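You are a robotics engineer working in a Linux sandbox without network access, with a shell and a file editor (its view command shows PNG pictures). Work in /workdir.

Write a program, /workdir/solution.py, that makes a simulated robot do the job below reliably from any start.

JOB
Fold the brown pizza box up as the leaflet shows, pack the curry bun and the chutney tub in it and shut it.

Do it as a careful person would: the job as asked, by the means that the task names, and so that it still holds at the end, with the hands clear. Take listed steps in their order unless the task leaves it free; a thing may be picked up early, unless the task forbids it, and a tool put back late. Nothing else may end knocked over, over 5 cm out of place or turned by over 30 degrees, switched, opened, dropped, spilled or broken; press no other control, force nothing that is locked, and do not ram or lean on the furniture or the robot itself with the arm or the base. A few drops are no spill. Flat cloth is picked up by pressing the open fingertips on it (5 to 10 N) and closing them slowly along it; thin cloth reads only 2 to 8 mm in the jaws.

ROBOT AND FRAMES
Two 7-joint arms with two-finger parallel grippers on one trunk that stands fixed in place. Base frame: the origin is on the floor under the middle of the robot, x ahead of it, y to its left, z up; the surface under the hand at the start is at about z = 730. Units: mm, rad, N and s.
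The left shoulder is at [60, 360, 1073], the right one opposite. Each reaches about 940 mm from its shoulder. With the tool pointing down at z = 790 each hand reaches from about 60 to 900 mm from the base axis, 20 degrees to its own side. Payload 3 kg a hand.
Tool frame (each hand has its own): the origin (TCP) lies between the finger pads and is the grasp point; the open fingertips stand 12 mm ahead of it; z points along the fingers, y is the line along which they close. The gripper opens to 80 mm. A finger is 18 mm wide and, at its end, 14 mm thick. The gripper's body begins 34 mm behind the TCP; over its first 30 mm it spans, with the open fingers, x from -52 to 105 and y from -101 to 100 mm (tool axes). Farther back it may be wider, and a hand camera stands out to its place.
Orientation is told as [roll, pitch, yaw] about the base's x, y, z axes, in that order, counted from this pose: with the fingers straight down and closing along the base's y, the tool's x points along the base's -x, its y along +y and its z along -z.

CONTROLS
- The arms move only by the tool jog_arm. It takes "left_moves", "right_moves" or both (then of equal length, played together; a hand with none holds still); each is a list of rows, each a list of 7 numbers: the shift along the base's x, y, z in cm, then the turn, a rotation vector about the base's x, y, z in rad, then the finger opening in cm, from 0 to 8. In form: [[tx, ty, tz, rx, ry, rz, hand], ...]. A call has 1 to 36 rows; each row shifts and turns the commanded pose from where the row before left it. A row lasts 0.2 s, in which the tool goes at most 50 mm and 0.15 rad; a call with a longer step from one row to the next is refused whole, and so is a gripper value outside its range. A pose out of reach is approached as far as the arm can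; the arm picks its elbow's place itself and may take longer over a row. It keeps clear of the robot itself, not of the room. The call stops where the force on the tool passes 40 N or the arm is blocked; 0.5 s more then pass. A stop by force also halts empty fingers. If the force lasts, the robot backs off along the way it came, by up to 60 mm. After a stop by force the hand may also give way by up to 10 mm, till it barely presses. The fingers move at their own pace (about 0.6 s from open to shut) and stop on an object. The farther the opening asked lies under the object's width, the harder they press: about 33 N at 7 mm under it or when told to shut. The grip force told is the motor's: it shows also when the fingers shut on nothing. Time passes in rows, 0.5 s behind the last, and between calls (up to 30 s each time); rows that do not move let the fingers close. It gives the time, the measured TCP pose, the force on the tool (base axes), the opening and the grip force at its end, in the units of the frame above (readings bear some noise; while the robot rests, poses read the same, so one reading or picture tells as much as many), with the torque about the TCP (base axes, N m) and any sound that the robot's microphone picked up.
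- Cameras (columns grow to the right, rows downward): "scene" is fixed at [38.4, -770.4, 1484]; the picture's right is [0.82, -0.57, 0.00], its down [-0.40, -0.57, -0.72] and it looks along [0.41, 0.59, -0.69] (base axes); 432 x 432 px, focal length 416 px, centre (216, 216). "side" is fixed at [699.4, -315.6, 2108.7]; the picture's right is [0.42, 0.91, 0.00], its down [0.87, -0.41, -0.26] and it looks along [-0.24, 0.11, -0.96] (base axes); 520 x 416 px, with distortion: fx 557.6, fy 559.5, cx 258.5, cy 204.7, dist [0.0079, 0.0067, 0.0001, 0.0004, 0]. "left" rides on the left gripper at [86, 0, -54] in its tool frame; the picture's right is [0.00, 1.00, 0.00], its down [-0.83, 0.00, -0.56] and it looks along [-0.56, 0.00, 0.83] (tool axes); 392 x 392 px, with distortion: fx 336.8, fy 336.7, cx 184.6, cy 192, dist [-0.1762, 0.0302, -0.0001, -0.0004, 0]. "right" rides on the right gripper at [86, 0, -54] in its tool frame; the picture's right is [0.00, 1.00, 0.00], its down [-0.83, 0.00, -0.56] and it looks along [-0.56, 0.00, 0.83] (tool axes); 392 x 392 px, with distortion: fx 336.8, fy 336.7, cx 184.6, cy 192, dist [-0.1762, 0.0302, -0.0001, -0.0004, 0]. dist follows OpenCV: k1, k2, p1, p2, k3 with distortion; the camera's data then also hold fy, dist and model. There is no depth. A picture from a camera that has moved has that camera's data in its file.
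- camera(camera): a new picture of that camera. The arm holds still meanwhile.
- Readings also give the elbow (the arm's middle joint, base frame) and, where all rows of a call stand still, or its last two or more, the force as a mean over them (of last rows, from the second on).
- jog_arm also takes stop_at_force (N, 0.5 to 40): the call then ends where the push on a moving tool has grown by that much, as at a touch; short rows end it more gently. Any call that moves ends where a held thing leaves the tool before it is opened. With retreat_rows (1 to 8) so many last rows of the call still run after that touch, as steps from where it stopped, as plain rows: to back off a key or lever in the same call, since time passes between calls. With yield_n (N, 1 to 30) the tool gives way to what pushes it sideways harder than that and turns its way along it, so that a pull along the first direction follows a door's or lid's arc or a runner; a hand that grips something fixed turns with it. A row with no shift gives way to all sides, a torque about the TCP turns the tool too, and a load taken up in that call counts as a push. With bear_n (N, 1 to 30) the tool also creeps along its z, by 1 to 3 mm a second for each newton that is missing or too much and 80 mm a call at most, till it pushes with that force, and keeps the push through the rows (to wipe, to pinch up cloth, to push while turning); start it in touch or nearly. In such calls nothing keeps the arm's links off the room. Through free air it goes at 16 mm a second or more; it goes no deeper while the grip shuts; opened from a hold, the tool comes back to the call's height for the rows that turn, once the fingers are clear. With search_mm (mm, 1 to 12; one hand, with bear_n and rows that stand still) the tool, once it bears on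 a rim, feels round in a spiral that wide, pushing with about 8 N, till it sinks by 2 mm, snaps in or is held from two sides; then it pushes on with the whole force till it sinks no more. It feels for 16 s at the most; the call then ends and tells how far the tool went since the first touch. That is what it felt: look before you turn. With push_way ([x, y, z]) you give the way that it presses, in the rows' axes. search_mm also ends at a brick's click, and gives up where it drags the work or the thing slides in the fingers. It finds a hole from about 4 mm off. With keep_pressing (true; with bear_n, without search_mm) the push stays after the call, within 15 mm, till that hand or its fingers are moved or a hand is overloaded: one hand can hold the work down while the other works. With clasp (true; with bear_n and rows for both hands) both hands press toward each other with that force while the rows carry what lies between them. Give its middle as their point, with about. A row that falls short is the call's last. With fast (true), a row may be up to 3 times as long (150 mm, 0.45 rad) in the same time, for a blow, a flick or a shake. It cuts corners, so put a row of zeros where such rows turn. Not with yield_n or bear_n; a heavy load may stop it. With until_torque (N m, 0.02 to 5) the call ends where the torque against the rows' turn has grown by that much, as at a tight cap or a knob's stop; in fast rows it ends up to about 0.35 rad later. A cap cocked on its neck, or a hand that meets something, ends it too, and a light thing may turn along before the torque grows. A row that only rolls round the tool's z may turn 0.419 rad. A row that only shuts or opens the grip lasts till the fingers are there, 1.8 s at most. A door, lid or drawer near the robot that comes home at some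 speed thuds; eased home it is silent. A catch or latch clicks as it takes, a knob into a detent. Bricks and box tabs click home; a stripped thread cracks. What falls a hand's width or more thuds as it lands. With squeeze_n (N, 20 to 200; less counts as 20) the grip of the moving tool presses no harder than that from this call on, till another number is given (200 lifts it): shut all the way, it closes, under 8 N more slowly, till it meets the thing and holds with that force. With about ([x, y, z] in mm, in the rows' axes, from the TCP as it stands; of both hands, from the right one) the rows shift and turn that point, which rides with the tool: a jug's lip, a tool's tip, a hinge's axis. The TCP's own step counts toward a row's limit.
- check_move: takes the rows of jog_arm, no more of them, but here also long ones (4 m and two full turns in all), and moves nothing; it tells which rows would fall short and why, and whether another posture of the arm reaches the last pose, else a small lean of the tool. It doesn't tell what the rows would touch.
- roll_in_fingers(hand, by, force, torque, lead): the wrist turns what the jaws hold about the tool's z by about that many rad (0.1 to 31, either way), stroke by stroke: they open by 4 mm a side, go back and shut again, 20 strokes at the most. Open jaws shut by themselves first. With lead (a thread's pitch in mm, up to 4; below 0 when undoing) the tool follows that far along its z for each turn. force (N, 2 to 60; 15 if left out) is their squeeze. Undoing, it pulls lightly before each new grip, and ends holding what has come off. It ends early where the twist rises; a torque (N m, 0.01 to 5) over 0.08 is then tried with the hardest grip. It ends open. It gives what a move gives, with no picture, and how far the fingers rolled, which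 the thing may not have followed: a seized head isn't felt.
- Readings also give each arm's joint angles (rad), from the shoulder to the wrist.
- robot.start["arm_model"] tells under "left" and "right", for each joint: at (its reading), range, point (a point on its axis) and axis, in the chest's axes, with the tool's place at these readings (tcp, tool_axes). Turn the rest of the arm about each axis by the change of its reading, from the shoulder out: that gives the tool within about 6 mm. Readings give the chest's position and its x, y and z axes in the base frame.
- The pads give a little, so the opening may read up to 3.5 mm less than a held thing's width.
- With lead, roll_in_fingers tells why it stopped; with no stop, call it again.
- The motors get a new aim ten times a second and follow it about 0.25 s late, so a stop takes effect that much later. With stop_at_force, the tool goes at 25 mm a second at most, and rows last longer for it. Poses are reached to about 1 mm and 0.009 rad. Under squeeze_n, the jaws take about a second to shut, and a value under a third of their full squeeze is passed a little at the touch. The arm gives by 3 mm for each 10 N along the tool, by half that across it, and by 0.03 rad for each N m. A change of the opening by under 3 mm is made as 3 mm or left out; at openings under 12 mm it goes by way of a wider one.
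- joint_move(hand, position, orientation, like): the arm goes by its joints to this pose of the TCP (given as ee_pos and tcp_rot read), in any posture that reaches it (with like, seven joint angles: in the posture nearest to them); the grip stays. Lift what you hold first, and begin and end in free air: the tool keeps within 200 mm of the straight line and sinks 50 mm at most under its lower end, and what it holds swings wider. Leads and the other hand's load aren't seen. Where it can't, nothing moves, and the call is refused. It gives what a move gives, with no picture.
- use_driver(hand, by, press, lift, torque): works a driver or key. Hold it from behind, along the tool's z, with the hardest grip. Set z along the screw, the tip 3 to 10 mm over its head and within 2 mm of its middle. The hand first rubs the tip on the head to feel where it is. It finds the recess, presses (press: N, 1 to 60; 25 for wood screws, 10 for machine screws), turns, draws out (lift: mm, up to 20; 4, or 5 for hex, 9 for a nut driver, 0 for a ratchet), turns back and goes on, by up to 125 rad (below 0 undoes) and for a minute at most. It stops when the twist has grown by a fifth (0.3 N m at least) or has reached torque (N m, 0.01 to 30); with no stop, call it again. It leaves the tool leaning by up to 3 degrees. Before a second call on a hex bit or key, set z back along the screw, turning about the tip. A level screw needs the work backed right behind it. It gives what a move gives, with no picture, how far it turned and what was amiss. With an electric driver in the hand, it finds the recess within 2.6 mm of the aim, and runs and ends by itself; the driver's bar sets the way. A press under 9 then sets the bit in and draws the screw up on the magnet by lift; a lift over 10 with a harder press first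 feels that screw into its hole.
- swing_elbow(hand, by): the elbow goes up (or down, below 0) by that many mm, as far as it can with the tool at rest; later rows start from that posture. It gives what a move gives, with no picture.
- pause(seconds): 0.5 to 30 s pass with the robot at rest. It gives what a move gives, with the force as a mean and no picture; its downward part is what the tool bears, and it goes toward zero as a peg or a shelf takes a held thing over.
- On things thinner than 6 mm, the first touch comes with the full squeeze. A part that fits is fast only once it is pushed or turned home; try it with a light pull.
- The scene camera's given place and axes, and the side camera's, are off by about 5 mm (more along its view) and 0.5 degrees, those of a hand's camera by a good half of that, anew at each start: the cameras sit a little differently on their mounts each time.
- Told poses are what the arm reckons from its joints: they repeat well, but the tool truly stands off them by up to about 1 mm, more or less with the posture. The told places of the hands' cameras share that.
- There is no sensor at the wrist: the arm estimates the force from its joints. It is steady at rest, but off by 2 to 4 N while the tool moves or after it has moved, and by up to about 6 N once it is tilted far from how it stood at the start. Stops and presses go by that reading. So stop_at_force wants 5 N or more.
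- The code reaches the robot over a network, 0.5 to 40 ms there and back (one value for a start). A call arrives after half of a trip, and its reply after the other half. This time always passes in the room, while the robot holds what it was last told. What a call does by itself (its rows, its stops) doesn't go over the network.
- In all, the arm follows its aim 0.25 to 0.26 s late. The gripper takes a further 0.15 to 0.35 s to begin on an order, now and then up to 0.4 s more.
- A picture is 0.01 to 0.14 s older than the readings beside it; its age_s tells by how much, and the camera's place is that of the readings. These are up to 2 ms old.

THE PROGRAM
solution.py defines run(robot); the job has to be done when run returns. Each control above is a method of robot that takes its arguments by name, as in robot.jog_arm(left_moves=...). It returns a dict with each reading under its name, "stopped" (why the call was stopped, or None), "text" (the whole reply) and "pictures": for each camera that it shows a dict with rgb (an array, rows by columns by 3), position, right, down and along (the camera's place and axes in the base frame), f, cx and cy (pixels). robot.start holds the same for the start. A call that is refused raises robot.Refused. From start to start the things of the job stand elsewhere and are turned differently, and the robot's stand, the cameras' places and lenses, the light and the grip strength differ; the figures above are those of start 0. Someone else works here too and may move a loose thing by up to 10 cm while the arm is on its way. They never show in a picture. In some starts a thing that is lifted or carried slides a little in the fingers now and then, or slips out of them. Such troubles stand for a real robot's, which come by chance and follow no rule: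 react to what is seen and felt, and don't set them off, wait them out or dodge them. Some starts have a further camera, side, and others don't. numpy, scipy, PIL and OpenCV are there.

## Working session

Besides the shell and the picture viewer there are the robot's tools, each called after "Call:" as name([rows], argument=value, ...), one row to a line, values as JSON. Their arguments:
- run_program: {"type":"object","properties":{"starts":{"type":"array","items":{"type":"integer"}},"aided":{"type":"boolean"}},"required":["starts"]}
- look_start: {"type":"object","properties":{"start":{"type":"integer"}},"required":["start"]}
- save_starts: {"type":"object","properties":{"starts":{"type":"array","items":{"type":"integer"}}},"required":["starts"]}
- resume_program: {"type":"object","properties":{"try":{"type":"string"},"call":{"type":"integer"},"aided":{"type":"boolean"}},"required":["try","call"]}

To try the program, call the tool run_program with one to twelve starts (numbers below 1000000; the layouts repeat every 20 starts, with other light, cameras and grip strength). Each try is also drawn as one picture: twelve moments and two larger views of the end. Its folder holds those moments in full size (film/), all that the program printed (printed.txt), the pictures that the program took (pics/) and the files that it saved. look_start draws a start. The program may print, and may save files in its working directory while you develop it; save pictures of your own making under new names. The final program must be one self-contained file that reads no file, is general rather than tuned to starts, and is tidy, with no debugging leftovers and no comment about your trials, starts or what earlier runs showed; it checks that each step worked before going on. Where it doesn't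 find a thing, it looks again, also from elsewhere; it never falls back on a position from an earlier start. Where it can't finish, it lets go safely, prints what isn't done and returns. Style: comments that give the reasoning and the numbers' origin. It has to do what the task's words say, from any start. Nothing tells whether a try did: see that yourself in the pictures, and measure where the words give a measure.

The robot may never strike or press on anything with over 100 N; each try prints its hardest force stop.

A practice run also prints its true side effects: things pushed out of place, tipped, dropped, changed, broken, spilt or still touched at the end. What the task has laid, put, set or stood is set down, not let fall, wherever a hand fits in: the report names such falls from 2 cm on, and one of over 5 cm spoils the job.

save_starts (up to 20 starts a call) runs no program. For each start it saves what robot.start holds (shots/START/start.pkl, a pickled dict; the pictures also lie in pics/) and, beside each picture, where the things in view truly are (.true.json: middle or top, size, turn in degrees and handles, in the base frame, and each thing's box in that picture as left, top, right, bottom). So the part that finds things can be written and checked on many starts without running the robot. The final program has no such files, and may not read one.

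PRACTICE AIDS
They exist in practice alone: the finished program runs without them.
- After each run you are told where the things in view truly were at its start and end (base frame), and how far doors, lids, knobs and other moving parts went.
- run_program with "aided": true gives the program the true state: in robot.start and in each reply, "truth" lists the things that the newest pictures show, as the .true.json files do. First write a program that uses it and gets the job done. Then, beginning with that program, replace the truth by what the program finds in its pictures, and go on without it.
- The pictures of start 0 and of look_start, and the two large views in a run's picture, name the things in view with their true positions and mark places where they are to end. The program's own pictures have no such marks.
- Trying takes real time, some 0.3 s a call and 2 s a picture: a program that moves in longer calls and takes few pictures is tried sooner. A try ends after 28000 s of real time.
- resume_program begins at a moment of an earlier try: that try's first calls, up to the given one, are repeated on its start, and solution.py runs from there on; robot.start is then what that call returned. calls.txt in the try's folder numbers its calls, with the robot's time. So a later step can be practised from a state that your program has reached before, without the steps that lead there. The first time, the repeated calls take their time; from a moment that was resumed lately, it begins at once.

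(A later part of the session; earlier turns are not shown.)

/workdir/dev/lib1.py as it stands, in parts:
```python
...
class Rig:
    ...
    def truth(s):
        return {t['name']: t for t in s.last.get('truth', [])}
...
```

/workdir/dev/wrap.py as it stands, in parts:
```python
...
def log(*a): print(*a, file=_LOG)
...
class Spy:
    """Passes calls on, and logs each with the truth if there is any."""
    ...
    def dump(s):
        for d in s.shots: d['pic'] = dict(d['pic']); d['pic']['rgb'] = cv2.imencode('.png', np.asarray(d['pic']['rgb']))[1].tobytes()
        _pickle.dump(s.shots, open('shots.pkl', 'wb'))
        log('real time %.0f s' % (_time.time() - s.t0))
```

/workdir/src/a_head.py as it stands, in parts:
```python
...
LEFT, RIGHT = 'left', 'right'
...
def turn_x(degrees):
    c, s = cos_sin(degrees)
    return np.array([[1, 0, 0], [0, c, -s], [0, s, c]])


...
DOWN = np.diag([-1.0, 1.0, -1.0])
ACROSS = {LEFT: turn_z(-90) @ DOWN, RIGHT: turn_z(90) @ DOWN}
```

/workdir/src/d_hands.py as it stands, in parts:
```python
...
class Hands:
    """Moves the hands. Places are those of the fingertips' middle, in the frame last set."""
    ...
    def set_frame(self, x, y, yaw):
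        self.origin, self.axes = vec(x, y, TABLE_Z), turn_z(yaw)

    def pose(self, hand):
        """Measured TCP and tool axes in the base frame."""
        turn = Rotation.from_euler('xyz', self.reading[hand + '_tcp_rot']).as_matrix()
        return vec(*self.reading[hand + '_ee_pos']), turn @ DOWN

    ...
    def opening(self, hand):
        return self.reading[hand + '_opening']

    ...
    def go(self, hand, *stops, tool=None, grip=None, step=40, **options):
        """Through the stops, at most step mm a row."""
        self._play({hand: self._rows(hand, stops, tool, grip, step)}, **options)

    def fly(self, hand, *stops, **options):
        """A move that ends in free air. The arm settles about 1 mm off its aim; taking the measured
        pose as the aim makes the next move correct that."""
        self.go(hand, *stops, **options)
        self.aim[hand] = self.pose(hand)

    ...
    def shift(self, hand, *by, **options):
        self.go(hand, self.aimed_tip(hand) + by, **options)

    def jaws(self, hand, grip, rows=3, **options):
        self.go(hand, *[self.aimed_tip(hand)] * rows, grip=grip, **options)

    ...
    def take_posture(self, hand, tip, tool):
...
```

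Call:
run_program(starts=[6,19,10], aided=true)

```text
start 6: the program ran to its end; ended at 69 s after 49 calls; force stops 0; side effects: curry bun is still touched; picture: runs/054_start6/film.png
truly, at the start (base frame, mm): brown pizza box middle [565.0, -227.0, 731.0], turned 141.0 degrees; curry bun middle [608.0, 188.0, 757.0], turned 1.0 degrees; brown pizza box inside top [564.0, -229.0, 733.0], turned 141.0 degrees; chutney tub middle [610.0, 78.0, 756.0], turned 1.0 degrees; brown pizza box back wall middle [495.0, -316.0, 731.0], turned to -0.0 degrees (shut 90.0, open 0.0); brown pizza box left back ear middle [580.0, -383.0, 731.0], turned to 0.0 degrees (shut 90.0, open 0.0); brown pizza box lid middle [428.0, -400.0, 731.0], turned to -0.0 degrees (shut 90.0, open 0.0); brown pizza box left lid wing middle [503.0, -464.0, 731.0], turned to 0.0 degrees (shut 90.0, open 0.0); brown pizza box right back ear middle [411.0, -248.0, 731.0], turned to 0.0 degrees (shut 90.0, open 0.0); brown pizza box left side middle [650.0, -295.0, 731.0], turned to 0.0 degrees (shut 90.0, open 0.0); serving board middle [609.0, 148.0, 736.0], turned 1.0 degrees; brown pizza box right lid wing middle [349.0, -341.0, 731.0], turned to 0.0 degrees (shut 90.0, open 0.0); brown pizza box right side middle [481.0, -160.0, 731.0], turned to 0.0 degrees (shut 90.0, open 0.0); brown pizza box lid flap middle [363.0, -481.0, 731.0], turned to 0.0 degrees (shut 90.0, open 0.0); brown pizza box front wall middle [636.0, -139.0, 731.0], turned to -0.0 degrees (shut 90.0, open 0.0); brown pizza box left front ear middle [722.0, -205.0, 731.0], turned to -0.0 degrees (shut 90.0, open 0.0)
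truly, at the end (base frame, mm): brown pizza box middle [555.0, -250.0, 731.0], turned 149.0 degrees; curry bun middle [608.0, 188.0, 757.0], turned 1.0 degrees; brown pizza box inside top [554.0, -252.0, 733.0], turned 149.0 degrees; chutney tub middle [610.0, 78.0, 756.0], turned 1.0 degrees; serving board middle [609.0, 148.0, 736.0], turned 1.0 degrees; brown pizza box left lid wing middle [524.0, -493.0, 732.0], turned to 0.0 degrees (shut 90.0, open 0.0); brown pizza box left back ear middle [589.0, -402.0, 732.0], turned to 0.0 degrees (shut 90.0, open 0.0); brown pizza box lid middle [441.0, -440.0, 732.0], turned to -0.0 degrees (shut 90.0, open 0.0); brown pizza box back wall middle [497.0, -347.0, 732.0], turned to 0.0 degrees (shut 90.0, open 0.0); brown pizza box lid flap middle [388.0, -529.0, 731.0], turned to 0.0 degrees (shut 90.0, open 0.0); brown pizza box left side middle [648.0, -306.0, 732.0], turned to 0.1 degrees (shut 90.0, open 0.0); brown pizza box right front ear middle [522.0, -96.0, 732.0], turned to 0.0 degrees (shut 90.0, open 0.0); brown pizza box inner wall middle [639.0, -111.0, 732.0], turned to -0.0 degrees (shut 90.0, open 0.0); brown pizza box wall top middle [626.0, -132.0, 732.0], turned to -0.0 degrees (shut 90.0, open 0.0); brown pizza box right lid wing middle [355.0, -392.0, 732.0], turned to 0.0 degrees (shut 90.0, open 0.0); brown pizza box front wall middle [613.0, -153.0, 732.0], turned to 0.0 degrees (shut 90.0, open 0.0)
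truly, parts that move: brown pizza box back wall turns from 90 (shut) to 0 (open) degrees: -0 at the start, -0 to -0 on the way, 0 at the end; brown pizza box left back ear turns from 90 (shut) to 0 (open) degrees: 0 at the start, 0 to 0 on the way, 0 at the end; brown pizza box lid turns from 90 (shut) to 0 (open) degrees: -0 at the start, -0 to -0 on the way, -0 at the end; brown pizza box left lid wing turns from 90 (shut) to 0 (open) degrees: 0 at the start, 0 to 0 on the way, 0 at the end; brown pizza box right back ear turns from 90 (shut) to 0 (open) degrees: 0 at the start, 0 to 0.1 on the way, 0.1 at the end; brown pizza box left side turns from 90 (shut) to 0 (open) degrees: 0 at the start, 0 to 0.1 on the way, 0.1 at the end; brown pizza box right lid wing turns from 90 (shut) to 0 (open) degrees: 0 at the start, 0 to 0 on the way, 0 at the end; brown pizza box right side turns from 90 (shut) to 0 (open) degrees: 0 at the start, 0 to 0 on the way, 0 at the end

start 19: the program ran to its end; ended at 65 s after 50 calls; force stops 0; side effects: curry bun is still touched; picture: runs/054_start19/film.png
truly, at the start (base frame, mm): brown pizza box middle [424.0, -155.0, 731.0], turned -152.0 degrees; curry bun middle [518.0, 104.0, 757.0], turned -110.0 degrees; brown pizza box inside top [425.0, -157.0, 733.0], turned -152.0 degrees; chutney tub middle [414.0, 142.0, 756.0], turned -110.0 degrees; brown pizza box left back ear middle [573.0, -203.0, 731.0], turned to 0.0 degrees (shut 90.0, open 0.0); brown pizza box back wall middle [478.0, -255.0, 731.0], turned to -0.0 degrees (shut 90.0, open 0.0); serving board middle [480.0, 118.0, 736.0], turned -110.0 degrees; pizza box leaflet middle [762.0, -167.0, 863.0], turned -89.0 degrees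; brown pizza box left lid wing middle [617.0, -305.0, 731.0], turned to 0.0 degrees (shut 90.0, open 0.0); brown pizza box lid middle [529.0, -350.0, 731.0], turned to 0.0 degrees (shut 90.0, open 0.0); brown pizza box left side middle [519.0, -104.0, 731.0], turned to 0.0 degrees (shut 90.0, open 0.0); brown pizza box right back ear middle [383.0, -305.0, 731.0], turned to 0.0 degrees (shut 90.0, open 0.0); brown pizza box right lid wing middle [444.0, -399.0, 731.0], turned to 0.0 degrees (shut 90.0, open 0.0); brown pizza box right side middle [329.0, -207.0, 731.0], turned to 0.0 degrees (shut 90.0, open 0.0); brown pizza box lid flap middle [578.0, -441.0, 731.0], turned to 0.0 degrees (shut 90.0, open 0.0); brown pizza box left front ear middle [464.0, -2.0, 731.0], turned to -0.0 degrees (shut 90.0, open 0.0)
truly, at the end (base frame, mm): brown pizza box middle [416.0, -174.0, 731.0], turned -156.0 degrees; curry bun middle [517.0, 104.0, 757.0], turned -110.0 degrees; brown pizza box inside top [417.0, -176.0, 733.0], turned -156.0 degrees; chutney tub middle [414.0, 142.0, 756.0], turned -110.0 degrees; serving board middle [480.0, 118.0, 736.0], turned -110.0 degrees; brown pizza box left front ear middle [469.0, -25.0, 732.0], turned to 0.0 degrees (shut 90.0, open 0.0); brown pizza box right lid wing middle [416.0, -419.0, 732.0], turned to 0.0 degrees (shut 90.0, open 0.0); brown pizza box inner wall middle [351.0, -25.0, 732.0], turned to -0.0 degrees (shut 90.0, open 0.0); brown pizza box wall top middle [361.0, -48.0, 732.0], turned to -0.0 degrees (shut 90.0, open 0.0); brown pizza box lid middle [505.0, -377.0, 731.0], turned to 0.0 degrees (shut 90.0, open 0.0); brown pizza box front wall middle [371.0, -71.0, 732.0], turned to 0.0 degrees (shut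 90.0, open 0.0); brown pizza box left side middle [515.0, -131.0, 732.0], turned to 0.1 degrees (shut 90.0, open 0.0); brown pizza box lid flap middle [547.0, -472.0, 731.0], turned to 0.0 degrees (shut 90.0, open 0.0); brown pizza box right back ear middle [363.0, -321.0, 732.0], turned to 0.0 degrees (shut 90.0, open 0.0); brown pizza box back wall middle [462.0, -278.0, 731.0], turned to -0.0 degrees (shut 90.0, open 0.0); brown pizza box left lid wing middle [597.0, -340.0, 732.0], turned to 0.0 degrees (shut 90.0, open 0.0)
truly, parts that move: brown pizza box left back ear turns from 90 (shut) to 0 (open) degrees: 0 at the start, 0 to 0.1 on the way, 0.1 at the end; brown pizza box back wall turns from 90 (shut) to 0 (open) degrees: -0 at the start, -0 to -0 on the way, -0 at the end; brown pizza box left lid wing turns from 90 (shut) to 0 (open) degrees: 0 at the start, 0 to 0 on the way, 0 at the end; brown pizza box lid turns from 90 (shut) to 0 (open) degrees: 0 at the start, 0 to 0 on the way, 0 at the end; brown pizza box left side turns from 90 (shut) to 0 (open) degrees: 0 at the start, 0 to 0.1 on the way, 0.1 at the end; brown pizza box right back ear turns from 90 (shut) to 0 (open) degrees: 0 at the start, 0 to 0 on the way, 0 at the end; brown pizza box right lid wing turns from 90 (shut) to 0 (open) degrees: 0 at the start, 0 to 0 on the way, 0 at the end; brown pizza box right side turns from 90 (shut) to 0 (open) degrees: 0 at the start, 0 to 0.1 on the way, 0.1 at the end

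start 10: the program ran to its end; ended at 56 s after 46 calls; force stops 0; side effects: curry bun is still touched; picture: runs/054_start10/film.png
truly, at the start (base frame, mm): brown pizza box middle [353.0, -227.0, 731.0], turned -177.0 degrees; curry bun middle [443.0, 68.0, 757.0], turned -122.0 degrees; brown pizza box inside top [353.0, -229.0, 733.0], turned -177.0 degrees; chutney tub middle [349.0, 126.0, 756.0], turned -122.0 degrees; brown pizza box left lid wing middle [464.0, -445.0, 731.0], turned to 0.0 degrees (shut 90.0, open 0.0); brown pizza box left back ear middle [467.0, -333.0, 731.0], turned to 0.0 degrees (shut 90.0, open 0.0); serving board middle [409.0, 89.0, 736.0], turned -122.0 degrees; pizza box leaflet middle [675.0, -271.0, 863.0], turned -92.0 degrees; brown pizza box lid middle [365.0, -448.0, 731.0], turned to 0.0 degrees (shut 90.0, open 0.0); brown pizza box back wall middle [359.0, -340.0, 731.0], turned to -0.0 degrees (shut 90.0, open 0.0); brown pizza box left side middle [461.0, -221.0, 731.0], turned to 0.0 degrees (shut 90.0, open 0.0); brown pizza box lid flap middle [371.0, -551.0, 731.0], turned to 0.0 degrees (shut 90.0, open 0.0); brown pizza box right lid wing middle [267.0, -456.0, 731.0], turned to 0.0 degrees (shut 90.0, open 0.0); brown pizza box left front ear middle [454.0, -106.0, 731.0], turned to -0.0 degrees (shut 90.0, open 0.0); brown pizza box right back ear middle [251.0, -346.0, 731.0], turned to 0.0 degrees (shut 90.0, open 0.0); brown pizza box inner wall middle [344.0, -65.0, 731.0], turned to 0.0 degrees (shut 90.0, open 0.0)
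truly, at the end (base frame, mm): brown pizza box middle [385.0, -250.0, 731.0], turned -180.0 degrees; curry bun middle [443.0, 69.0, 757.0], turned -122.0 degrees; brown pizza box inside top [385.0, -252.0, 733.0], turned -180.0 degrees; chutney tub middle [349.0, 126.0, 756.0], turned -122.0 degrees; serving board middle [409.0, 89.0, 736.0], turned -122.0 degrees; brown pizza box inner wall middle [384.0, -88.0, 732.0], turned to -0.0 degrees (shut 90.0, open 0.0); brown pizza box wall top middle [384.0, -112.0, 732.0], turned to -0.0 degrees (shut 90.0, open 0.0); brown pizza box left front ear middle [492.0, -135.0, 732.0], turned to 0.0 degrees (shut 90.0, open 0.0); brown pizza box front wall middle [384.0, -137.0, 732.0], turned to 0.0 degrees (shut 90.0, open 0.0); brown pizza box lid middle [385.0, -472.0, 731.0], turned to -0.0 degrees (shut 90.0, open 0.0); brown pizza box left lid wing middle [484.0, -474.0, 732.0], turned to 0.0 degrees (shut 90.0, open 0.0); brown pizza box lid flap middle [386.0, -575.0, 731.0], turned to 0.0 degrees (shut 90.0, open 0.0); brown pizza box right lid wing middle [287.0, -475.0, 732.0], turned to 0.0 degrees (shut 90.0, open 0.0); brown pizza box back wall middle [385.0, -364.0, 731.0], turned to 0.0 degrees (shut 90.0, open 0.0); brown pizza box left back ear middle [493.0, -363.0, 732.0], turned to 0.1 degrees (shut 90.0, open 0.0); brown pizza box right front ear middle [276.0, -136.0, 732.0], turned to 0.0 degrees (shut 90.0, open 0.0)
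truly, parts that move: brown pizza box left lid wing turns from 90 (shut) to 0 (open) degrees: 0 at the start, 0 to 0 on the way, 0 at the end; brown pizza box left back ear turns from 90 (shut) to 0 (open) degrees: 0 at the start, 0 to 0.1 on the way, 0.1 at the end; brown pizza box lid turns from 90 (shut) to 0 (open) degrees: 0 at the start, 0 to 0 on the way, -0 at the end; brown pizza box back wall turns from 90 (shut) to 0 (open) degrees: -0 at the start, -0 to -0 on the way, 0 at the end; brown pizza box left side turns from 90 (shut) to 0 (open) degrees: 0 at the start, 0 to 0.1 on the way, 0.1 at the end; brown pizza box lid flap turns from 90 (shut) to 0 (open) degrees: 0 at the start, 0 to 0 on the way, 0 at the end; brown pizza box right lid wing turns from 90 (shut) to 0 (open) degrees: 0 at the start, 0 to 0 on the way, 0 at the end; brown pizza box left front ear turns from 90 (shut) to 0 (open) degrees: -0 at the start, -0 to -0 on the way, 0 at the end
```

```bash
cd /workdir; for s in 6 19 10; do echo == $s; grep -v ' cam [a-z]*$' runs/054_start$s/log.txt | tail -n +5 | cut -c1-200; done
```

```text
== 6
[11] body R(471.1 -479.2 200.2) F(0 1 1)
[12] body L(-0.1 -0.3 11.3) F(-1 0 1)
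[13] body L(0.5 0.3 3.8) F(0 1 3)
[14] body L(558.2 -240.2 3.5) F(-0 2 8) box<562 -235 731 -37/0>
[15] body L(550.3 -254.0 3.6) F(0 2 5) box<559 -242 731 -35/0>
[16] body L(549.7 -256.4 3.7) F(2 3 7) box<559 -244 731 -34/0>
goal [ 550. -257.    0.] aim [ 550. -257.    1.]
[17] body L(549.3 -256.2 100.5) F(-0 -0 1)
[ 559. -244.  -34.]
[19] body L(-0.2 -0.5 9.5) F(-0 -1 0)
[20] body L(-0.2 -0.4 3.5) F(-2 -0 7)
[21] body L(554.2 -251.4 3.4) F(0 3 8) box<557 -247 731 -32/0>
[22] body L(549.4 -258.1 3.6) F(1 -0 8) box<555 -250 731 -31/0>
goal [ 550. -257.    0.] aim [ 550. -257.    1.]
[23] body L(548.9 -257.9 101.1) F(-0 -1 1)
[ 555. -250.  -31.]
[25] body L(-0.5 69.5 168.9) F(0 -1 -1) R(30.1 -170.4 170.6) F(-0 -0 0)
[28] body L(30.1 70.4 197.7) F(-1 -1 1) R(30.8 -190.4 199.7) F(2 0 1)
[31] body R(30.2 -250.0 200.1) F(2 1 -2)
[32] body L(19.5 0.3 158.1) F(-0 -0 -1)
[34] body L(0.9 -0.1 70.1) F(1 1 1)
[36] body L(-0.7 0.4 15.6) F(1 -0 0)
[38] body L(-1.0 0.3 15.5) F(1 -0 0)
[39] body L(-0.9 0.3 15.9) F(1 1 0)
asked 54 54.1 0.1
[40] body L(-1.0 0.3 15.9) F(1 1 0)
[41] body L(-0.9 0.2 15.9) F(1 1 -0)
asked 53 53.0 0.1
[42] body L(-1.0 0.3 15.9) F(1 1 0)
[43] body L(-1.0 0.2 15.9) F(1 1 0)
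asked 52 52.0 0.2
[44] body L(-1.0 0.2 15.9) F(0 1 -0)
[45] body L(-0.9 0.3 16.0) F(1 1 -0)
asked 51 52.0 0.1
[46] body L(-1.0 0.3 16.0) F(1 1 0)
[47] body L(-0.9 0.2 16.1) F(1 1 0) g48.6/1.4N
asked 50 48.6 1.4
[48] body L(-0.9 0.3 16.0) F(1 1 -0)
[49] body L(-0.9 0.2 16.1) F(1 1 0) STOP stopped in row 4 (left hand): the held thing left the tool; the commanded pose is now the measured one
FAILED stopped in row 4 (left hand): the held thing left the tool; the commanded pose is now the measured one
real time 111 s
== 19
[11] body R(469.4 -480.7 200.4) F(1 -0 -2)
[12] body L(-0.1 -0.3 12.9) F(0 -0 1)
[13] body L(0.6 0.3 3.0) F(0 1 4)
[14] body L(414.5 -173.9 2.9) F(1 1 4) box<421 -163 731 27/0>
[15] body L(408.5 -184.9 3.1) F(1 2 4) box<419 -170 731 26/0>
goal [ 409. -185.    0.] aim [ 409. -185.    1.]
[16] body L(408.8 -185.0 101.7) F(0 -0 -1)
[ 419. -170.   26.]
[18] body L(0.4 -0.9 10.5) F(0 -0 0)
[19] body L(-0.3 -0.0 2.7) F(-0 1 5)
[20] body L(412.3 -179.5 2.9) F(2 2 5) box<418 -173 731 25/0>
[21] body L(407.8 -184.3 2.7) F(2 1 5)
goal [ 409. -185.    0.] aim [ 409. -185.    1.]
[22] body L(408.2 -183.7 99.9) F(0 0 -0) box<416 -174 731 24/0>
[ 416. -174.   24.]
[24] body L(-0.4 70.0 167.5) F(1 -1 -0) R(29.4 -170.1 169.8) F(0 -2 -1)
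[27] body L(30.1 70.1 197.6) F(-1 1 0) R(29.1 -189.5 199.6) F(1 -0 -1)
[30] body R(29.6 -249.7 200.4) F(1 -0 -3)
[31] body L(19.9 -0.2 157.2) F(1 -2 2)
[33] body L(-0.6 0.7 69.4) F(-1 -0 0)
[35] body L(1.0 0.4 16.2) F(1 -0 -0)
[37] body L(0.6 0.2 15.9) F(0 0 0)
[38] body L(0.6 0.2 15.9) F(1 0 -0)
asked 54 54.1 0.2
[39] body L(0.6 0.3 15.9) F(0 0 0)
[40] body L(0.6 0.3 15.9) F(1 0 0)
asked 53 53.0 0.1
[41] body L(0.6 0.3 15.9) F(0 0 0)
[42] body L(0.6 0.2 15.9) F(0 -0 -0)
asked 52 52.0 0.2
[43] body L(0.6 0.2 15.9) F(0 0 0)
[44] body L(0.6 0.3 16.0) F(0 0 -0)
asked 51 52.2 0.0
[45] body L(0.6 0.3 16.0) F(0 0 0)
[46] body L(0.6 0.4 15.9) F(0 0 -0)
asked 50 49.9 0.7
[47] body L(0.6 0.4 15.9) F(1 0 0)
[48] body L(0.9 0.1 15.8) F(1 -0 -0)
asked 49 49.3 0.3
[49] body L(0.9 0.1 15.8) F(1 -0 -0)
[50] body L(0.9 0.1 15.8) F(1 -1 -0) g46.9/1.5N STOP stopped in row 2 (left hand): the held thing left the tool; the commanded pose is now the measured one
FAILED stopped in row 2 (left hand): the held thing left the tool; the commanded pose is now the measured one
real time 106 s
== 10
[11] body R(468.8 -481.2 200.2) F(-0 -2 -2)
[12] body L(-0.2 -0.2 12.1) F(-1 -2 3)
[13] body L(1.1 -0.3 3.3) F(-0 1 6)
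[14] body L(400.6 -256.8 3.3) F(-1 2 6) box<372 -242 731 2/0>
goal [ 400. -257.    0.] aim [ 400. -257.    1.]
[15] body L(400.9 -255.7 101.5) F(-0 -2 2)
[ 372. -242.    2.]
[17] body L(0.6 0.1 10.4) F(0 0 1)
[18] body L(-0.3 -0.1 3.1) F(0 -0 6)
[19] body L(399.2 -257.1 3.0) F(0 0 7) box<385 -251 731 0/0>
goal [ 400. -257.    0.] aim [ 400. -257.    1.]
[20] body L(399.3 -255.9 101.1) F(-2 -0 1)
[ 385. -250.    0.]
[22] body L(-0.0 71.0 167.4) F(-1 -1 2) R(29.4 -169.9 169.5) F(1 0 -1)
[25] body L(30.5 70.4 198.1) F(0 -1 2) R(29.1 -189.7 200.0) F(0 -0 -2)
[28] body R(28.8 -249.8 200.0) F(-1 -1 -2)
[29] body L(19.9 0.8 158.1) F(-0 -2 2)
[31] body L(-0.3 -0.8 70.4) F(1 1 1)
[33] body L(0.4 0.5 16.0) F(-0 -2 1)
[35] body L(0.4 0.5 16.0) F(0 -2 1)
[36] body L(0.4 0.5 16.0) F(-0 -2 1)
asked 54 54.1 0.0
[37] body L(0.5 0.6 16.0) F(-0 -2 1)
[38] body L(0.5 0.6 16.0) F(0 -2 1)
asked 53 53.0 0.0
[39] body L(0.5 0.5 16.0) F(-0 -2 1)
[40] body L(0.5 0.4 16.0) F(-0 -2 1)
asked 52 52.0 0.3
[41] body L(0.4 0.5 16.0) F(0 -2 1)
[42] body L(0.5 0.6 16.0) F(0 -2 1)
asked 51 51.2 0.0
[43] body L(0.5 0.6 16.0) F(0 -2 1)
[44] body L(0.4 0.5 15.9) F(-0 -2 1) g48.6/1.2N
asked 50 48.6 1.2
[45] body L(0.4 0.5 15.9) F(0 -2 1)
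[46] body L(0.4 0.5 16.0) F(-0 -2 1) g48.8/1.0N STOP stopped in row 3 (left hand): the held thing left the tool; the commanded pose is now the measured one
FAILED stopped in row 3 (left hand): the held thing left the tool; the commanded pose is now the measured one
real time 89 s
```

```bash
cd /workdir
cat > dev/x2.py <<'E'
def run(robot):
    spy = Spy(robot); H = spy.hands = Hands(spy)
    try: body(spy, H)
    except Failed as e: log('FAILED', e)
    spy.dump()
def tb(spy):
    b = spy.truth['brown pizza box']; return np.array([*b['centre'][:2], (b['yaw'] + 360) % 360 - 180.])
def body(spy, H):
    H.take_posture(RIGHT, (470, -480, 200), ACROSS[RIGHT]); H.take_posture(LEFT, (470, 60, 200), ACROSS[LEFT])
    spy.camera(camera='left'); H.set_frame(*tb(spy)); H.go(LEFT, (0, 0, 100), tool=ACROSS[LEFT])
    for i, (G, F, step, tilt) in enumerate(((80, 6, 5, 0), (80, 6, 20, 0), (80, 15, 5, 0), (80, 15, 20, 0), (80, 3, 10, 0), (80, 25, 10, 0), (0, 6, 10, 0), (0, 12, 10, 0), (80, 8, 10, 20), (80, 8, 10, 20), (80, 8, 1.5, 0))):
        sg = 1 if i % 2 else -1
        p = tb(spy); H.set_frame(*p); T = turn_x(tilt) @ ACROSS[LEFT]; w0 = 9 * math.sin(math.radians(tilt))
        H.fly(LEFT, (0, -25 * sg, 14), tool=T, step=30, grip=G)
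        H.go(LEFT, (0, -25 * sg, 4 + w0), (0, -25 * sg, 3 + w0 - F / 2.2), step=2.5)
        try: H.shift(LEFT, 0, 50 * sg, 0, step=step, bear_n=F)
        except Failed as e: log(e)
        H.aim[LEFT] = H.pose(LEFT); H.shift(LEFT, 0, 0, 20)
        log('=== G F step tilt', G, F, step, tilt, sg, 'moved', H.axes.T[:2, :2] @ (tb(spy) - p)[:2])
    H.shift(LEFT, 0, 0, 100, grip=80)
    b = spy.truth['curry bun']; yaw = (b['yaw'] + 90 + 135) % 180 - 135
    H.set_frame(*b['centre'][:2], yaw)
    H.fly(LEFT, (20, 0, 160), tool=DOWN); spy.camera(camera='left')
    H.fly(LEFT, (0, 0, 70)); spy.camera(camera='left')
    H.go(LEFT, (0, 0, 16), step=15, grip=70); H.jaws(LEFT, 56)
    for g in (50, 47, 44, 41, 38):
        H.jaws(LEFT, g, rows=5); log('asked', g, H.opening(LEFT), H.reading['left_grip_force'])
        if H.reading['left_grip_force'] > 3.5: break
    H.shift(LEFT, 0, 0, 12, step=6); spy.camera(camera='left'); log(H.opening(LEFT), H.reading['left_grip_force'], spy.truth['curry bun'])
    H.shift(LEFT, 0, 0, 20, step=10);  H.shift(LEFT, 80, 0, 0, step=25); H.shift(LEFT, -80, 0, 0, step=25); H.shift(LEFT, 0, 0, -20, step=10); log(spy.truth['curry bun'])
    H.shift(LEFT, 0, 0, -12, step=3)
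    try: H.jaws(LEFT, 64)
    except Failed as e: log(e)
    H.shift(LEFT, 0, 0, 100); spy.camera(camera='left')
    b = spy.truth['chutney tub']; H.set_frame(*b['centre'][:2], yaw)
    H.fly(LEFT, (20, 0, 140), grip=80); spy.camera(camera='left'); H.fly(LEFT, (0, 0, 70)); spy.camera(camera='left')
    H.go(LEFT, (0, 0, 16), step=15, grip=70); H.jaws(LEFT, 54)
    for g in (47, 44):
        H.jaws(LEFT, g, rows=5, squeeze_n=20); log('asked', g, H.opening(LEFT), H.reading['left_grip_force'])
        if H.reading['left_grip_force'] > 3.5: break
    H.shift(LEFT, 0, 0, 12, step=6); spy.camera(camera='left'); log(spy.truth['chutney tub']); H.shift(LEFT, 0, 0, -12, step=3)
    try: H.jaws(LEFT, 70)
    except Failed as e: log(e)
    H.shift(LEFT, 0, 0, 100); spy.camera(camera='left')
E
cat src/a_head.py src/d_hands.py dev/wrap.py dev/x2.py > solution.py; python3 -c "import ast;ast.parse(open('solution.py').read())"
```

```text
(no output)
```

Call:
run_program(starts=[4], aided=true)

```text
start 4: the program ran to its end; ended at 79 s after 56 calls; force stops 4, the hardest at 40 N; side effects: curry bun is still touched; picture: runs/055_start4/film.png
truly, at the start (base frame, mm): brown pizza box middle [441.0, -192.0, 731.0], turned 177.0 degrees; curry bun middle [603.0, 105.0, 757.0], turned 141.0 degrees; brown pizza box inside top [441.0, -194.0, 733.0], turned 177.0 degrees; chutney tub middle [672.0, 191.0, 756.0], turned 141.0 degrees; serving board middle [628.0, 136.0, 736.0], turned 141.0 degrees; pizza box leaflet middle [787.0, -308.0, 863.0], turned -98.0 degrees; brown pizza box left back ear middle [543.0, -310.0, 731.0], turned to 0.0 degrees (shut 90.0, open 0.0); brown pizza box left lid wing middle [528.0, -421.0, 731.0], turned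 to 0.0 degrees (shut 90.0, open 0.0); brown pizza box back wall middle [435.0, -305.0, 731.0], turned to -0.0 degrees (shut 90.0, open 0.0); brown pizza box lid middle [430.0, -413.0, 731.0], turned to 0.0 degrees (shut 90.0, open 0.0); brown pizza box left side middle [549.0, -198.0, 731.0], turned to 0.0 degrees (shut 90.0, open 0.0); brown pizza box inner wall middle [449.0, -30.0, 731.0], turned to 0.0 degrees (shut 90.0, open 0.0); brown pizza box left front ear middle [554.0, -82.0, 731.0], turned to -0.0 degrees (shut 90.0, open 0.0); brown pizza box wall top middle [448.0, -54.0, 731.0], turned to -0.0 degrees (shut 90.0, open 0.0); teal t-shirt middle [571.0, 490.0, 752.0], its own corners (two of the hem, then the upper outer ends) [[521.0, 467.0, 733.0], [576.0, 496.0, 732.0], [604.0, 428.0, 731.0], [528.0, 605.0, 731.0]], the middle of its top edge [617.0, 525.0, 732.0], 22% lying open; brown pizza box lid flap middle [424.0, -517.0, 731.0], turned to 0.0 degrees (shut 90.0, open 0.0)
truly, at the end (base frame, mm): brown pizza box middle [455.0, -169.0, 731.0], turned 177.0 degrees; curry bun middle [602.0, 105.0, 757.0], turned 141.0 degrees; brown pizza box inside top [455.0, -171.0, 733.0], turned 177.0 degrees; chutney tub middle [672.0, 191.0, 756.0], turned 141.0 degrees; serving board middle [628.0, 136.0, 736.0], turned 141.0 degrees; brown pizza box left front ear middle [570.0, -61.0, 732.0], turned to 0.0 degrees (shut 90.0, open 0.0); brown pizza box inner wall middle [465.0, -7.0, 732.0], turned to 0.0 degrees (shut 90.0, open 0.0); brown pizza box wall top middle [464.0, -32.0, 732.0], turned to 0.0 degrees (shut 90.0, open 0.0); brown pizza box lid flap middle [436.0, -494.0, 731.0], turned to 0.0 degrees (shut 90.0, open 0.0); brown pizza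 box front wall middle [462.0, -56.0, 732.0], turned to 0.0 degrees (shut 90.0, open 0.0); brown pizza box lid middle [442.0, -390.0, 731.0], turned to 0.0 degrees (shut 90.0, open 0.0); brown pizza box left lid wing middle [540.0, -399.0, 732.0], turned to 0.0 degrees (shut 90.0, open 0.0); brown pizza box right lid wing middle [344.0, -387.0, 732.0], turned to 0.0 degrees (shut 90.0, open 0.0); brown pizza box left side middle [563.0, -176.0, 732.0], turned to 0.3 degrees (shut 90.0, open 0.0); brown pizza box back wall middle [449.0, -283.0, 731.0], turned to -0.0 degrees (shut 90.0, open 0.0); brown pizza box right front ear middle [355.0, -48.0, 732.0], turned to 0.2 degrees (shut 90.0, open 0.0)
truly, parts that move: brown pizza box left back ear turns from 90 (shut) to 0 (open) degrees: 0 at the start, 0 to 0.3 on the way, 0.3 at the end; brown pizza box left lid wing turns from 90 (shut) to 0 (open) degrees: 0 at the start, 0 to 0 on the way, 0 at the end; brown pizza box back wall turns from 90 (shut) to 0 (open) degrees: -0 at the start, -0 to 0.1 on the way, -0 at the end; brown pizza box lid turns from 90 (shut) to 0 (open) degrees: 0 at the start, -0.1 to 0 on the way, 0 at the end; brown pizza box left side turns from 90 (shut) to 0 (open) degrees: 0 at the start, 0 to 0.3 on the way, 0.3 at the end; brown pizza box inner wall turns from 90 (shut) to 0 (open) degrees: 0 at the start, 0 to 0 on the way, 0 at the end; brown pizza box left front ear turns from 90 (shut) to 0 (open) degrees: -0 at the start, -0 to -0 on the way, 0 at the end; brown pizza box wall top turns from 90 (shut) to 0 (open) degrees: -0 at the start, -0 to -0 on the way, 0 at the end
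```

```bash
cd /workdir; grep -v ' cam [a-z]*$' runs/055_start4/log.txt | grep -v 'body L.* [12][0-9]\.[0-9]) F([-0-9 ]*)$' | cut -c1-220
```

```text
[1] take_posture R(469.8 -479.7 199.7) F(-1 -1 -0) box<441 -192 731 -3/0> bun<603 105 757 141/0> tub<672 191 756 141/0> board<628 136 736 141/0> leaf<787 -308 863 -98/0>
[2] take_posture L(470.5 60.0 200.2) F(-0 0 -1)
[4] body L(-0.1 0.7 99.9) F(-1 1 0)
[6] body L(0.3 25.0 3.3) F(-2 3 10)
[7] body L(1.4 -23.8 3.2) F(0 2 3) box<441 -221 731 -3/0>
=== G F step tilt 80 6 5 0 -1 moved [  1.5 -29. ]
[10] body L(0.3 -26.0 3.3) F(-0 -1 5)
[11] body L(0.5 23.3 3.6) F(1 -3 2) box<443 -202 731 -3/0>
=== G F step tilt 80 6 20 0 1 moved [ 1.  19.1]
[14] body L(0.4 25.1 2.9) F(-2 4 15)
[15] body L(1.5 17.7 3.3) F(-1 0 -1) box<444 -209 731 -3/0> STOP stopped in row 4 (left hand): the force on the tool passed its limit at 40 N (the readings are from after the 
stopped in row 4 (left hand): the force on the tool passed its limit at 40 N (the readings are from after the stop); the commanded pose is now the measured one
=== G F step tilt 80 15 5 0 -1 moved [ 1.4 -6.9]
[18] body L(0.5 -26.1 3.2) F(-3 3 15)
[19] body L(0.4 20.0 3.2) F(0 -6 16) box<447 -171 731 -3/0>
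=== G F step tilt 80 15 20 0 1 moved [ 1.  39.1]
[21] body L(-0.7 29.3 4.8) F(-1 -0 0)
[22] body L(-0.2 24.6 3.4) F(-0 -1 3)
[23] body L(-0.1 -24.4 3.3) F(-1 3 2) box<448 -191 731 -3/0>
=== G F step tilt 80 3 10 0 -1 moved [  2.1 -20.9]
[26] body L(1.8 -26.8 3.0) F(-5 7 23)
[27] body L(0.7 2.3 3.4) F(-2 1 0) box<450 -165 731 -3/0> STOP stopped in row 6 (left hand): the force on the tool passed its limit at 40 N (the readings are from after the 
stopped in row 6 (left hand): the force on the tool passed its limit at 40 N (the readings are from after the stop); the commanded pose is now the measured one
=== G F step tilt 80 25 10 0 1 moved [ 0.6 26.1]
[30] body L(0.8 24.5 3.1) F(-2 2 6)
[31] body L(0.7 0.4 3.3) F(-1 -0 -0) g1.2/3.7N box<450 -178 731 -3/0> STOP stopped in row 5 (left hand): the force on the tool passed its limit at 40 N (the readings are from after the 
stopped in row 5 (left hand): the force on the tool passed its limit at 40 N (the readings are from after the stop); the commanded pose is now the measured one
=== G F step tilt 0 6 10 0 -1 moved [  0.7 -13. ]
[34] body L(0.6 -25.9 3.1) F(-2 3 11)
[35] body L(-0.2 20.5 3.3) F(-1 -4 9) box<452 -137 731 -3/0>
=== G F step tilt 0 12 10 0 1 moved [ 0.8 42.1]
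[37] body L(-0.1 28.9 8.2) F(-0 -2 -0)
[38] body L(0.4 24.1 6.2) F(-3 1 9)
[39] body L(1.8 -9.3 6.3) F(-1 1 2) box<453 -165 731 -3/0> STOP stopped in row 6 (left hand): the force on the tool passed its limit at 40 N (the readings are from after the 
stopped in row 6 (left hand): the force on the tool passed its limit at 40 N (the readings are from after the stop); the commanded pose is now the measured one
=== G F step tilt 80 8 10 20 -1 moved [  1.5 -29. ]
[42] body L(0.2 -26.6 6.1) F(-2 2 9)
[43] body L(-0.1 23.0 6.3) F(-0 -2 2) box<455 -132 731 -3/0>
=== G F step tilt 80 8 10 20 1 moved [ 0.3 33.1]
[46] body L(-0.5 24.9 3.1) F(-2 3 6)
[47] body L(-0.5 -25.8 3.3) F(-0 2 8) box<456 -170 731 -3/0>
=== G F step tilt 80 8 1.5 0 -1 moved [  1.9 -36.9]
[49] body L(-0.6 -25.7 120.2) F(-0 0 -2)
[50] body L(20.8 -0.1 157.7) F(0 -1 -1)
[52] body L(-0.3 0.4 70.2) F(1 -1 0)
[56] body L(-0.3 -0.4 15.2) F(0 0 -0) g49.0/0.9N STOP stopped in row 2 (left hand): the held thing left the tool; the commanded pose is now the measured one
FAILED stopped in row 2 (left hand): the held thing left the tool; the commanded pose is now the measured one
real time 145 s
```

```bash
cd /workdir
python3 - <<'E'
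s=open('dev/x2.py').read()
a=s.index("    spy.camera(camera='left'); H.set_frame(*tb"); b=s.index("    b = spy.truth['curry bun']")
s=s[:a]+"    spy.camera(camera='left')\n"+s[b:]
s=s.replace("""    for g in (50, 47, 44, 41, 38):
        H.jaws(LEFT, g, rows=5); log""","""    for g in (46, 43, 40, 37, 34):
        try: H.jaws(LEFT, g, rows=5)
        except Failed as e: log(e)
        log""").replace("> 3.5: break","> LIM: break")
s=s.replace("def body(spy, H):\n","def body(spy, H):\n    LIM = 3.5 if spy.start['left_ee_pos'][0] > 550 else 6.0\n")
open('dev/x3.py','w').write(s)
E
cat src/a_head.py src/d_hands.py dev/wrap.py dev/x3.py > solution.py; python3 -c "import ast;ast.parse(open('solution.py').read())"
```

```text
(no output)
```

Call:
run_program(starts=[15,5], aided=true)

```text
start 15: the program ran to its end; ended at 40 s after 35 calls; force stops 0; side effects: none; picture: runs/056_start15/film.png
truly, at the start (base frame, mm): brown pizza box middle [417.0, -200.0, 731.0], turned -174.0 degrees; curry bun middle [332.0, 136.0, 757.0], turned 101.0 degrees; brown pizza box inside top [417.0, -202.0, 733.0], turned -174.0 degrees; chutney tub middle [440.0, 156.0, 756.0], turned 101.0 degrees; pizza box leaflet middle [673.0, -322.0, 863.0], turned -95.0 degrees; brown pizza box left back ear middle [536.0, -301.0, 731.0], turned to 0.0 degrees (shut 90.0, open 0.0); brown pizza box left side middle [525.0, -189.0, 731.0], turned to 0.0 degrees (shut 90.0, open 0.0); brown pizza box left lid wing middle [539.0, -413.0, 731.0], turned to 0.0 degrees (shut 90.0, open 0.0); brown pizza box back wall middle [429.0, -313.0, 731.0], turned to -0.0 degrees (shut 90.0, open 0.0); brown pizza box left front ear middle [512.0, -74.0, 731.0], turned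 to -0.0 degrees (shut 90.0, open 0.0); brown pizza box lid middle [440.0, -421.0, 731.0], turned to 0.0 degrees (shut 90.0, open 0.0); serving board middle [372.0, 144.0, 736.0], turned 101.0 degrees; brown pizza box front wall middle [405.0, -88.0, 731.0], turned to -0.0 degrees (shut 90.0, open 0.0); lunch jar leaflet middle [927.0, -30.0, 863.0], turned -90.0 degrees; brown pizza box wall top middle [403.0, -63.0, 731.0], turned to -0.0 degrees (shut 90.0, open 0.0); brown pizza box right back ear middle [322.0, -324.0, 731.0], turned to 0.0 degrees (shut 90.0, open 0.0)
truly, at the end (base frame, mm): brown pizza box middle [417.0, -200.0, 731.0], turned -174.0 degrees; curry bun middle [332.0, 136.0, 757.0], turned 101.0 degrees; brown pizza box inside top [417.0, -202.0, 733.0], turned -174.0 degrees; chutney tub middle [440.0, 156.0, 756.0], turned 100.0 degrees; serving board middle [372.0, 144.0, 736.0], turned 101.0 degrees; brown pizza box lid flap middle [451.0, -523.0, 731.0], turned to 0.0 degrees (shut 90.0, open 0.0); brown pizza box lid middle [440.0, -421.0, 731.0], turned to 0.0 degrees (shut 90.0, open 0.0); brown pizza box left lid wing middle [539.0, -413.0, 731.0], turned to 0.0 degrees (shut 90.0, open 0.0); brown pizza box inner wall middle [400.0, -39.0, 731.0], turned to 0.0 degrees (shut 90.0, open 0.0); brown pizza box right lid wing middle [343.0, -434.0, 731.0], turned to 0.0 degrees (shut 90.0, open 0.0); brown pizza box wall top middle [403.0, -63.0, 731.0], turned to -0.0 degrees (shut 90.0, open 0.0); brown pizza box back wall middle [429.0, -313.0, 731.0], turned to -0.0 degrees (shut 90.0, open 0.0); brown pizza box left front ear middle [512.0, -74.0, 731.0], turned to -0.0 degrees (shut 90.0, open 0.0); brown pizza box front wall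 middle [405.0, -88.0, 731.0], turned to -0.0 degrees (shut 90.0, open 0.0); pizza box leaflet middle [673.0, -322.0, 863.0], turned -95.0 degrees; brown pizza box left back ear middle [536.0, -301.0, 731.0], turned to 0.0 degrees (shut 90.0, open 0.0)
truly, parts that move: brown pizza box left back ear turns from 90 (shut) to 0 (open) degrees: 0 at the start, 0 to 0 on the way, 0 at the end; brown pizza box left side turns from 90 (shut) to 0 (open) degrees: 0 at the start, 0 to 0 on the way, 0 at the end; brown pizza box left lid wing turns from 90 (shut) to 0 (open) degrees: 0 at the start, 0 to 0 on the way, 0 at the end; brown pizza box back wall turns from 90 (shut) to 0 (open) degrees: -0 at the start, -0 to -0 on the way, -0 at the end; brown pizza box left front ear turns from 90 (shut) to 0 (open) degrees: -0 at the start, -0 to -0 on the way, -0 at the end; brown pizza box lid turns from 90 (shut) to 0 (open) degrees: 0 at the start, 0 to 0 on the way, 0 at the end; brown pizza box front wall turns from 90 (shut) to 0 (open) degrees: -0 at the start, -0 to -0 on the way, -0 at the end; brown pizza box wall top turns from 90 (shut) to 0 (open) degrees: -0 at the start, -0 to -0 on the way, -0 at the end

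start 5: the program ran to its end; ended at 40 s after 36 calls; force stops 0; side effects: none; picture: runs/056_start5/film.png
truly, at the start (base frame, mm): brown pizza box middle [444.0, -151.0, 732.0], turned 162.0 degrees; curry bun middle [394.0, 92.0, 757.0], turned 144.0 degrees; brown pizza box inside top [444.0, -153.0, 733.0], turned 162.0 degrees; chutney tub middle [459.0, 181.0, 757.0], turned 144.0 degrees; pizza box leaflet middle [707.0, -298.0, 863.0], turned -89.0 degrees; brown pizza box left back ear middle [512.0, -292.0, 732.0], turned to 0.0 degrees (shut 90.0, open 0.0); brown pizza box left side middle [547.0, -185.0, 732.0], turned to -0.0 degrees (shut 90.0, open 0.0); serving board middle [418.0, 125.0, 736.0], turned 144.0 degrees; brown pizza box back wall middle [409.0, -259.0, 732.0], turned to 0.0 degrees (shut 90.0, open 0.0); brown pizza box left lid wing middle [469.0, -395.0, 732.0], turned to 0.0 degrees (shut 90.0, open 0.0); brown pizza box inner wall middle [494.0, 4.0, 731.0], turned to -0.0 degrees (shut 90.0, open 0.0); brown pizza box lid middle [376.0, -362.0, 732.0], turned to 0.0 degrees (shut 90.0, open 0.0); brown pizza box wall top middle [487.0, -20.0, 732.0], turned to -0.0 degrees (shut 90.0, open 0.0); brown pizza box left front ear middle [582.0, -75.0, 732.0], turned to -0.0 degrees (shut 90.0, open 0.0); brown pizza box right back ear middle [307.0, -225.0, 731.0], turned to 0.0 degrees (shut 90.0, open 0.0); brown pizza box front wall middle [479.0, -43.0, 732.0], turned to -0.0 degrees (shut 90.0, open 0.0)
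truly, at the end (base frame, mm): brown pizza box middle [444.0, -151.0, 732.0], turned 162.0 degrees; curry bun middle [394.0, 92.0, 757.0], turned 144.0 degrees; brown pizza box inside top [444.0, -153.0, 733.0], turned 162.0 degrees; chutney tub middle [459.0, 181.0, 757.0], turned 144.0 degrees; serving board middle [418.0, 125.0, 736.0], turned 144.0 degrees; brown pizza box inner wall middle [494.0, 4.0, 731.0], turned to -0.0 degrees (shut 90.0, open 0.0); brown pizza box left lid wing middle [469.0, -395.0, 732.0], turned to -0.0 degrees (shut 90.0, open 0.0); brown pizza box wall top middle [487.0, -20.0, 732.0], turned to -0.0 degrees (shut 90.0, open 0.0); brown pizza box right front ear middle [377.0, -8.0, 731.0], turned to -0.0 degrees (shut 90.0, open 0.0); brown pizza box lid flap middle [344.0, -460.0, 732.0], turned to -0.0 degrees (shut 90.0, open 0.0); brown pizza box front wall middle [479.0, -43.0, 732.0], turned to -0.0 degrees (shut 90.0, open 0.0); brown pizza box lid middle [376.0, -362.0, 732.0], turned to 0.0 degrees (shut 90.0, open 0.0); brown pizza box left back ear middle [512.0, -292.0, 732.0], turned to -0.0 degrees (shut 90.0, open 0.0); brown pizza box left front ear middle [582.0, -75.0, 732.0], turned to -0.0 degrees (shut 90.0, open 0.0); brown pizza box back wall middle [409.0, -259.0, 732.0], turned to 0.0 degrees (shut 90.0, open 0.0); brown pizza box right lid wing middle [281.0, -334.0, 731.0], turned to 0.0 degrees (shut 90.0, open 0.0)
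truly, parts that move: brown pizza box left back ear turns from 90 (shut) to 0 (open) degrees: 0 at the start, 0 to 0 on the way, -0 at the end; brown pizza box left side turns from 90 (shut) to 0 (open) degrees: -0 at the start, -0 to -0 on the way, -0 at the end; brown pizza box back wall turns from 90 (shut) to 0 (open) degrees: 0 at the start, 0 to 0 on the way, 0 at the end; brown pizza box left lid wing turns from 90 (shut) to 0 (open) degrees: 0 at the start, 0 to 0 on the way, -0 at the end; brown pizza box inner wall turns from 90 (shut) to 0 (open) degrees: -0 at the start, -0 to -0 on the way, -0 at the end; brown pizza box lid turns from 90 (shut) to 0 (open) degrees: 0 at the start, 0 to 0 on the way, 0 at the end; brown pizza box wall top turns from 90 (shut) to 0 (open) degrees: -0 at the start, -0 to -0 on the way, -0 at the end; brown pizza box left front ear turns from 90 (shut) to 0 (open) degrees: -0 at the start, -0 to -0 on the way, -0 at the end
```

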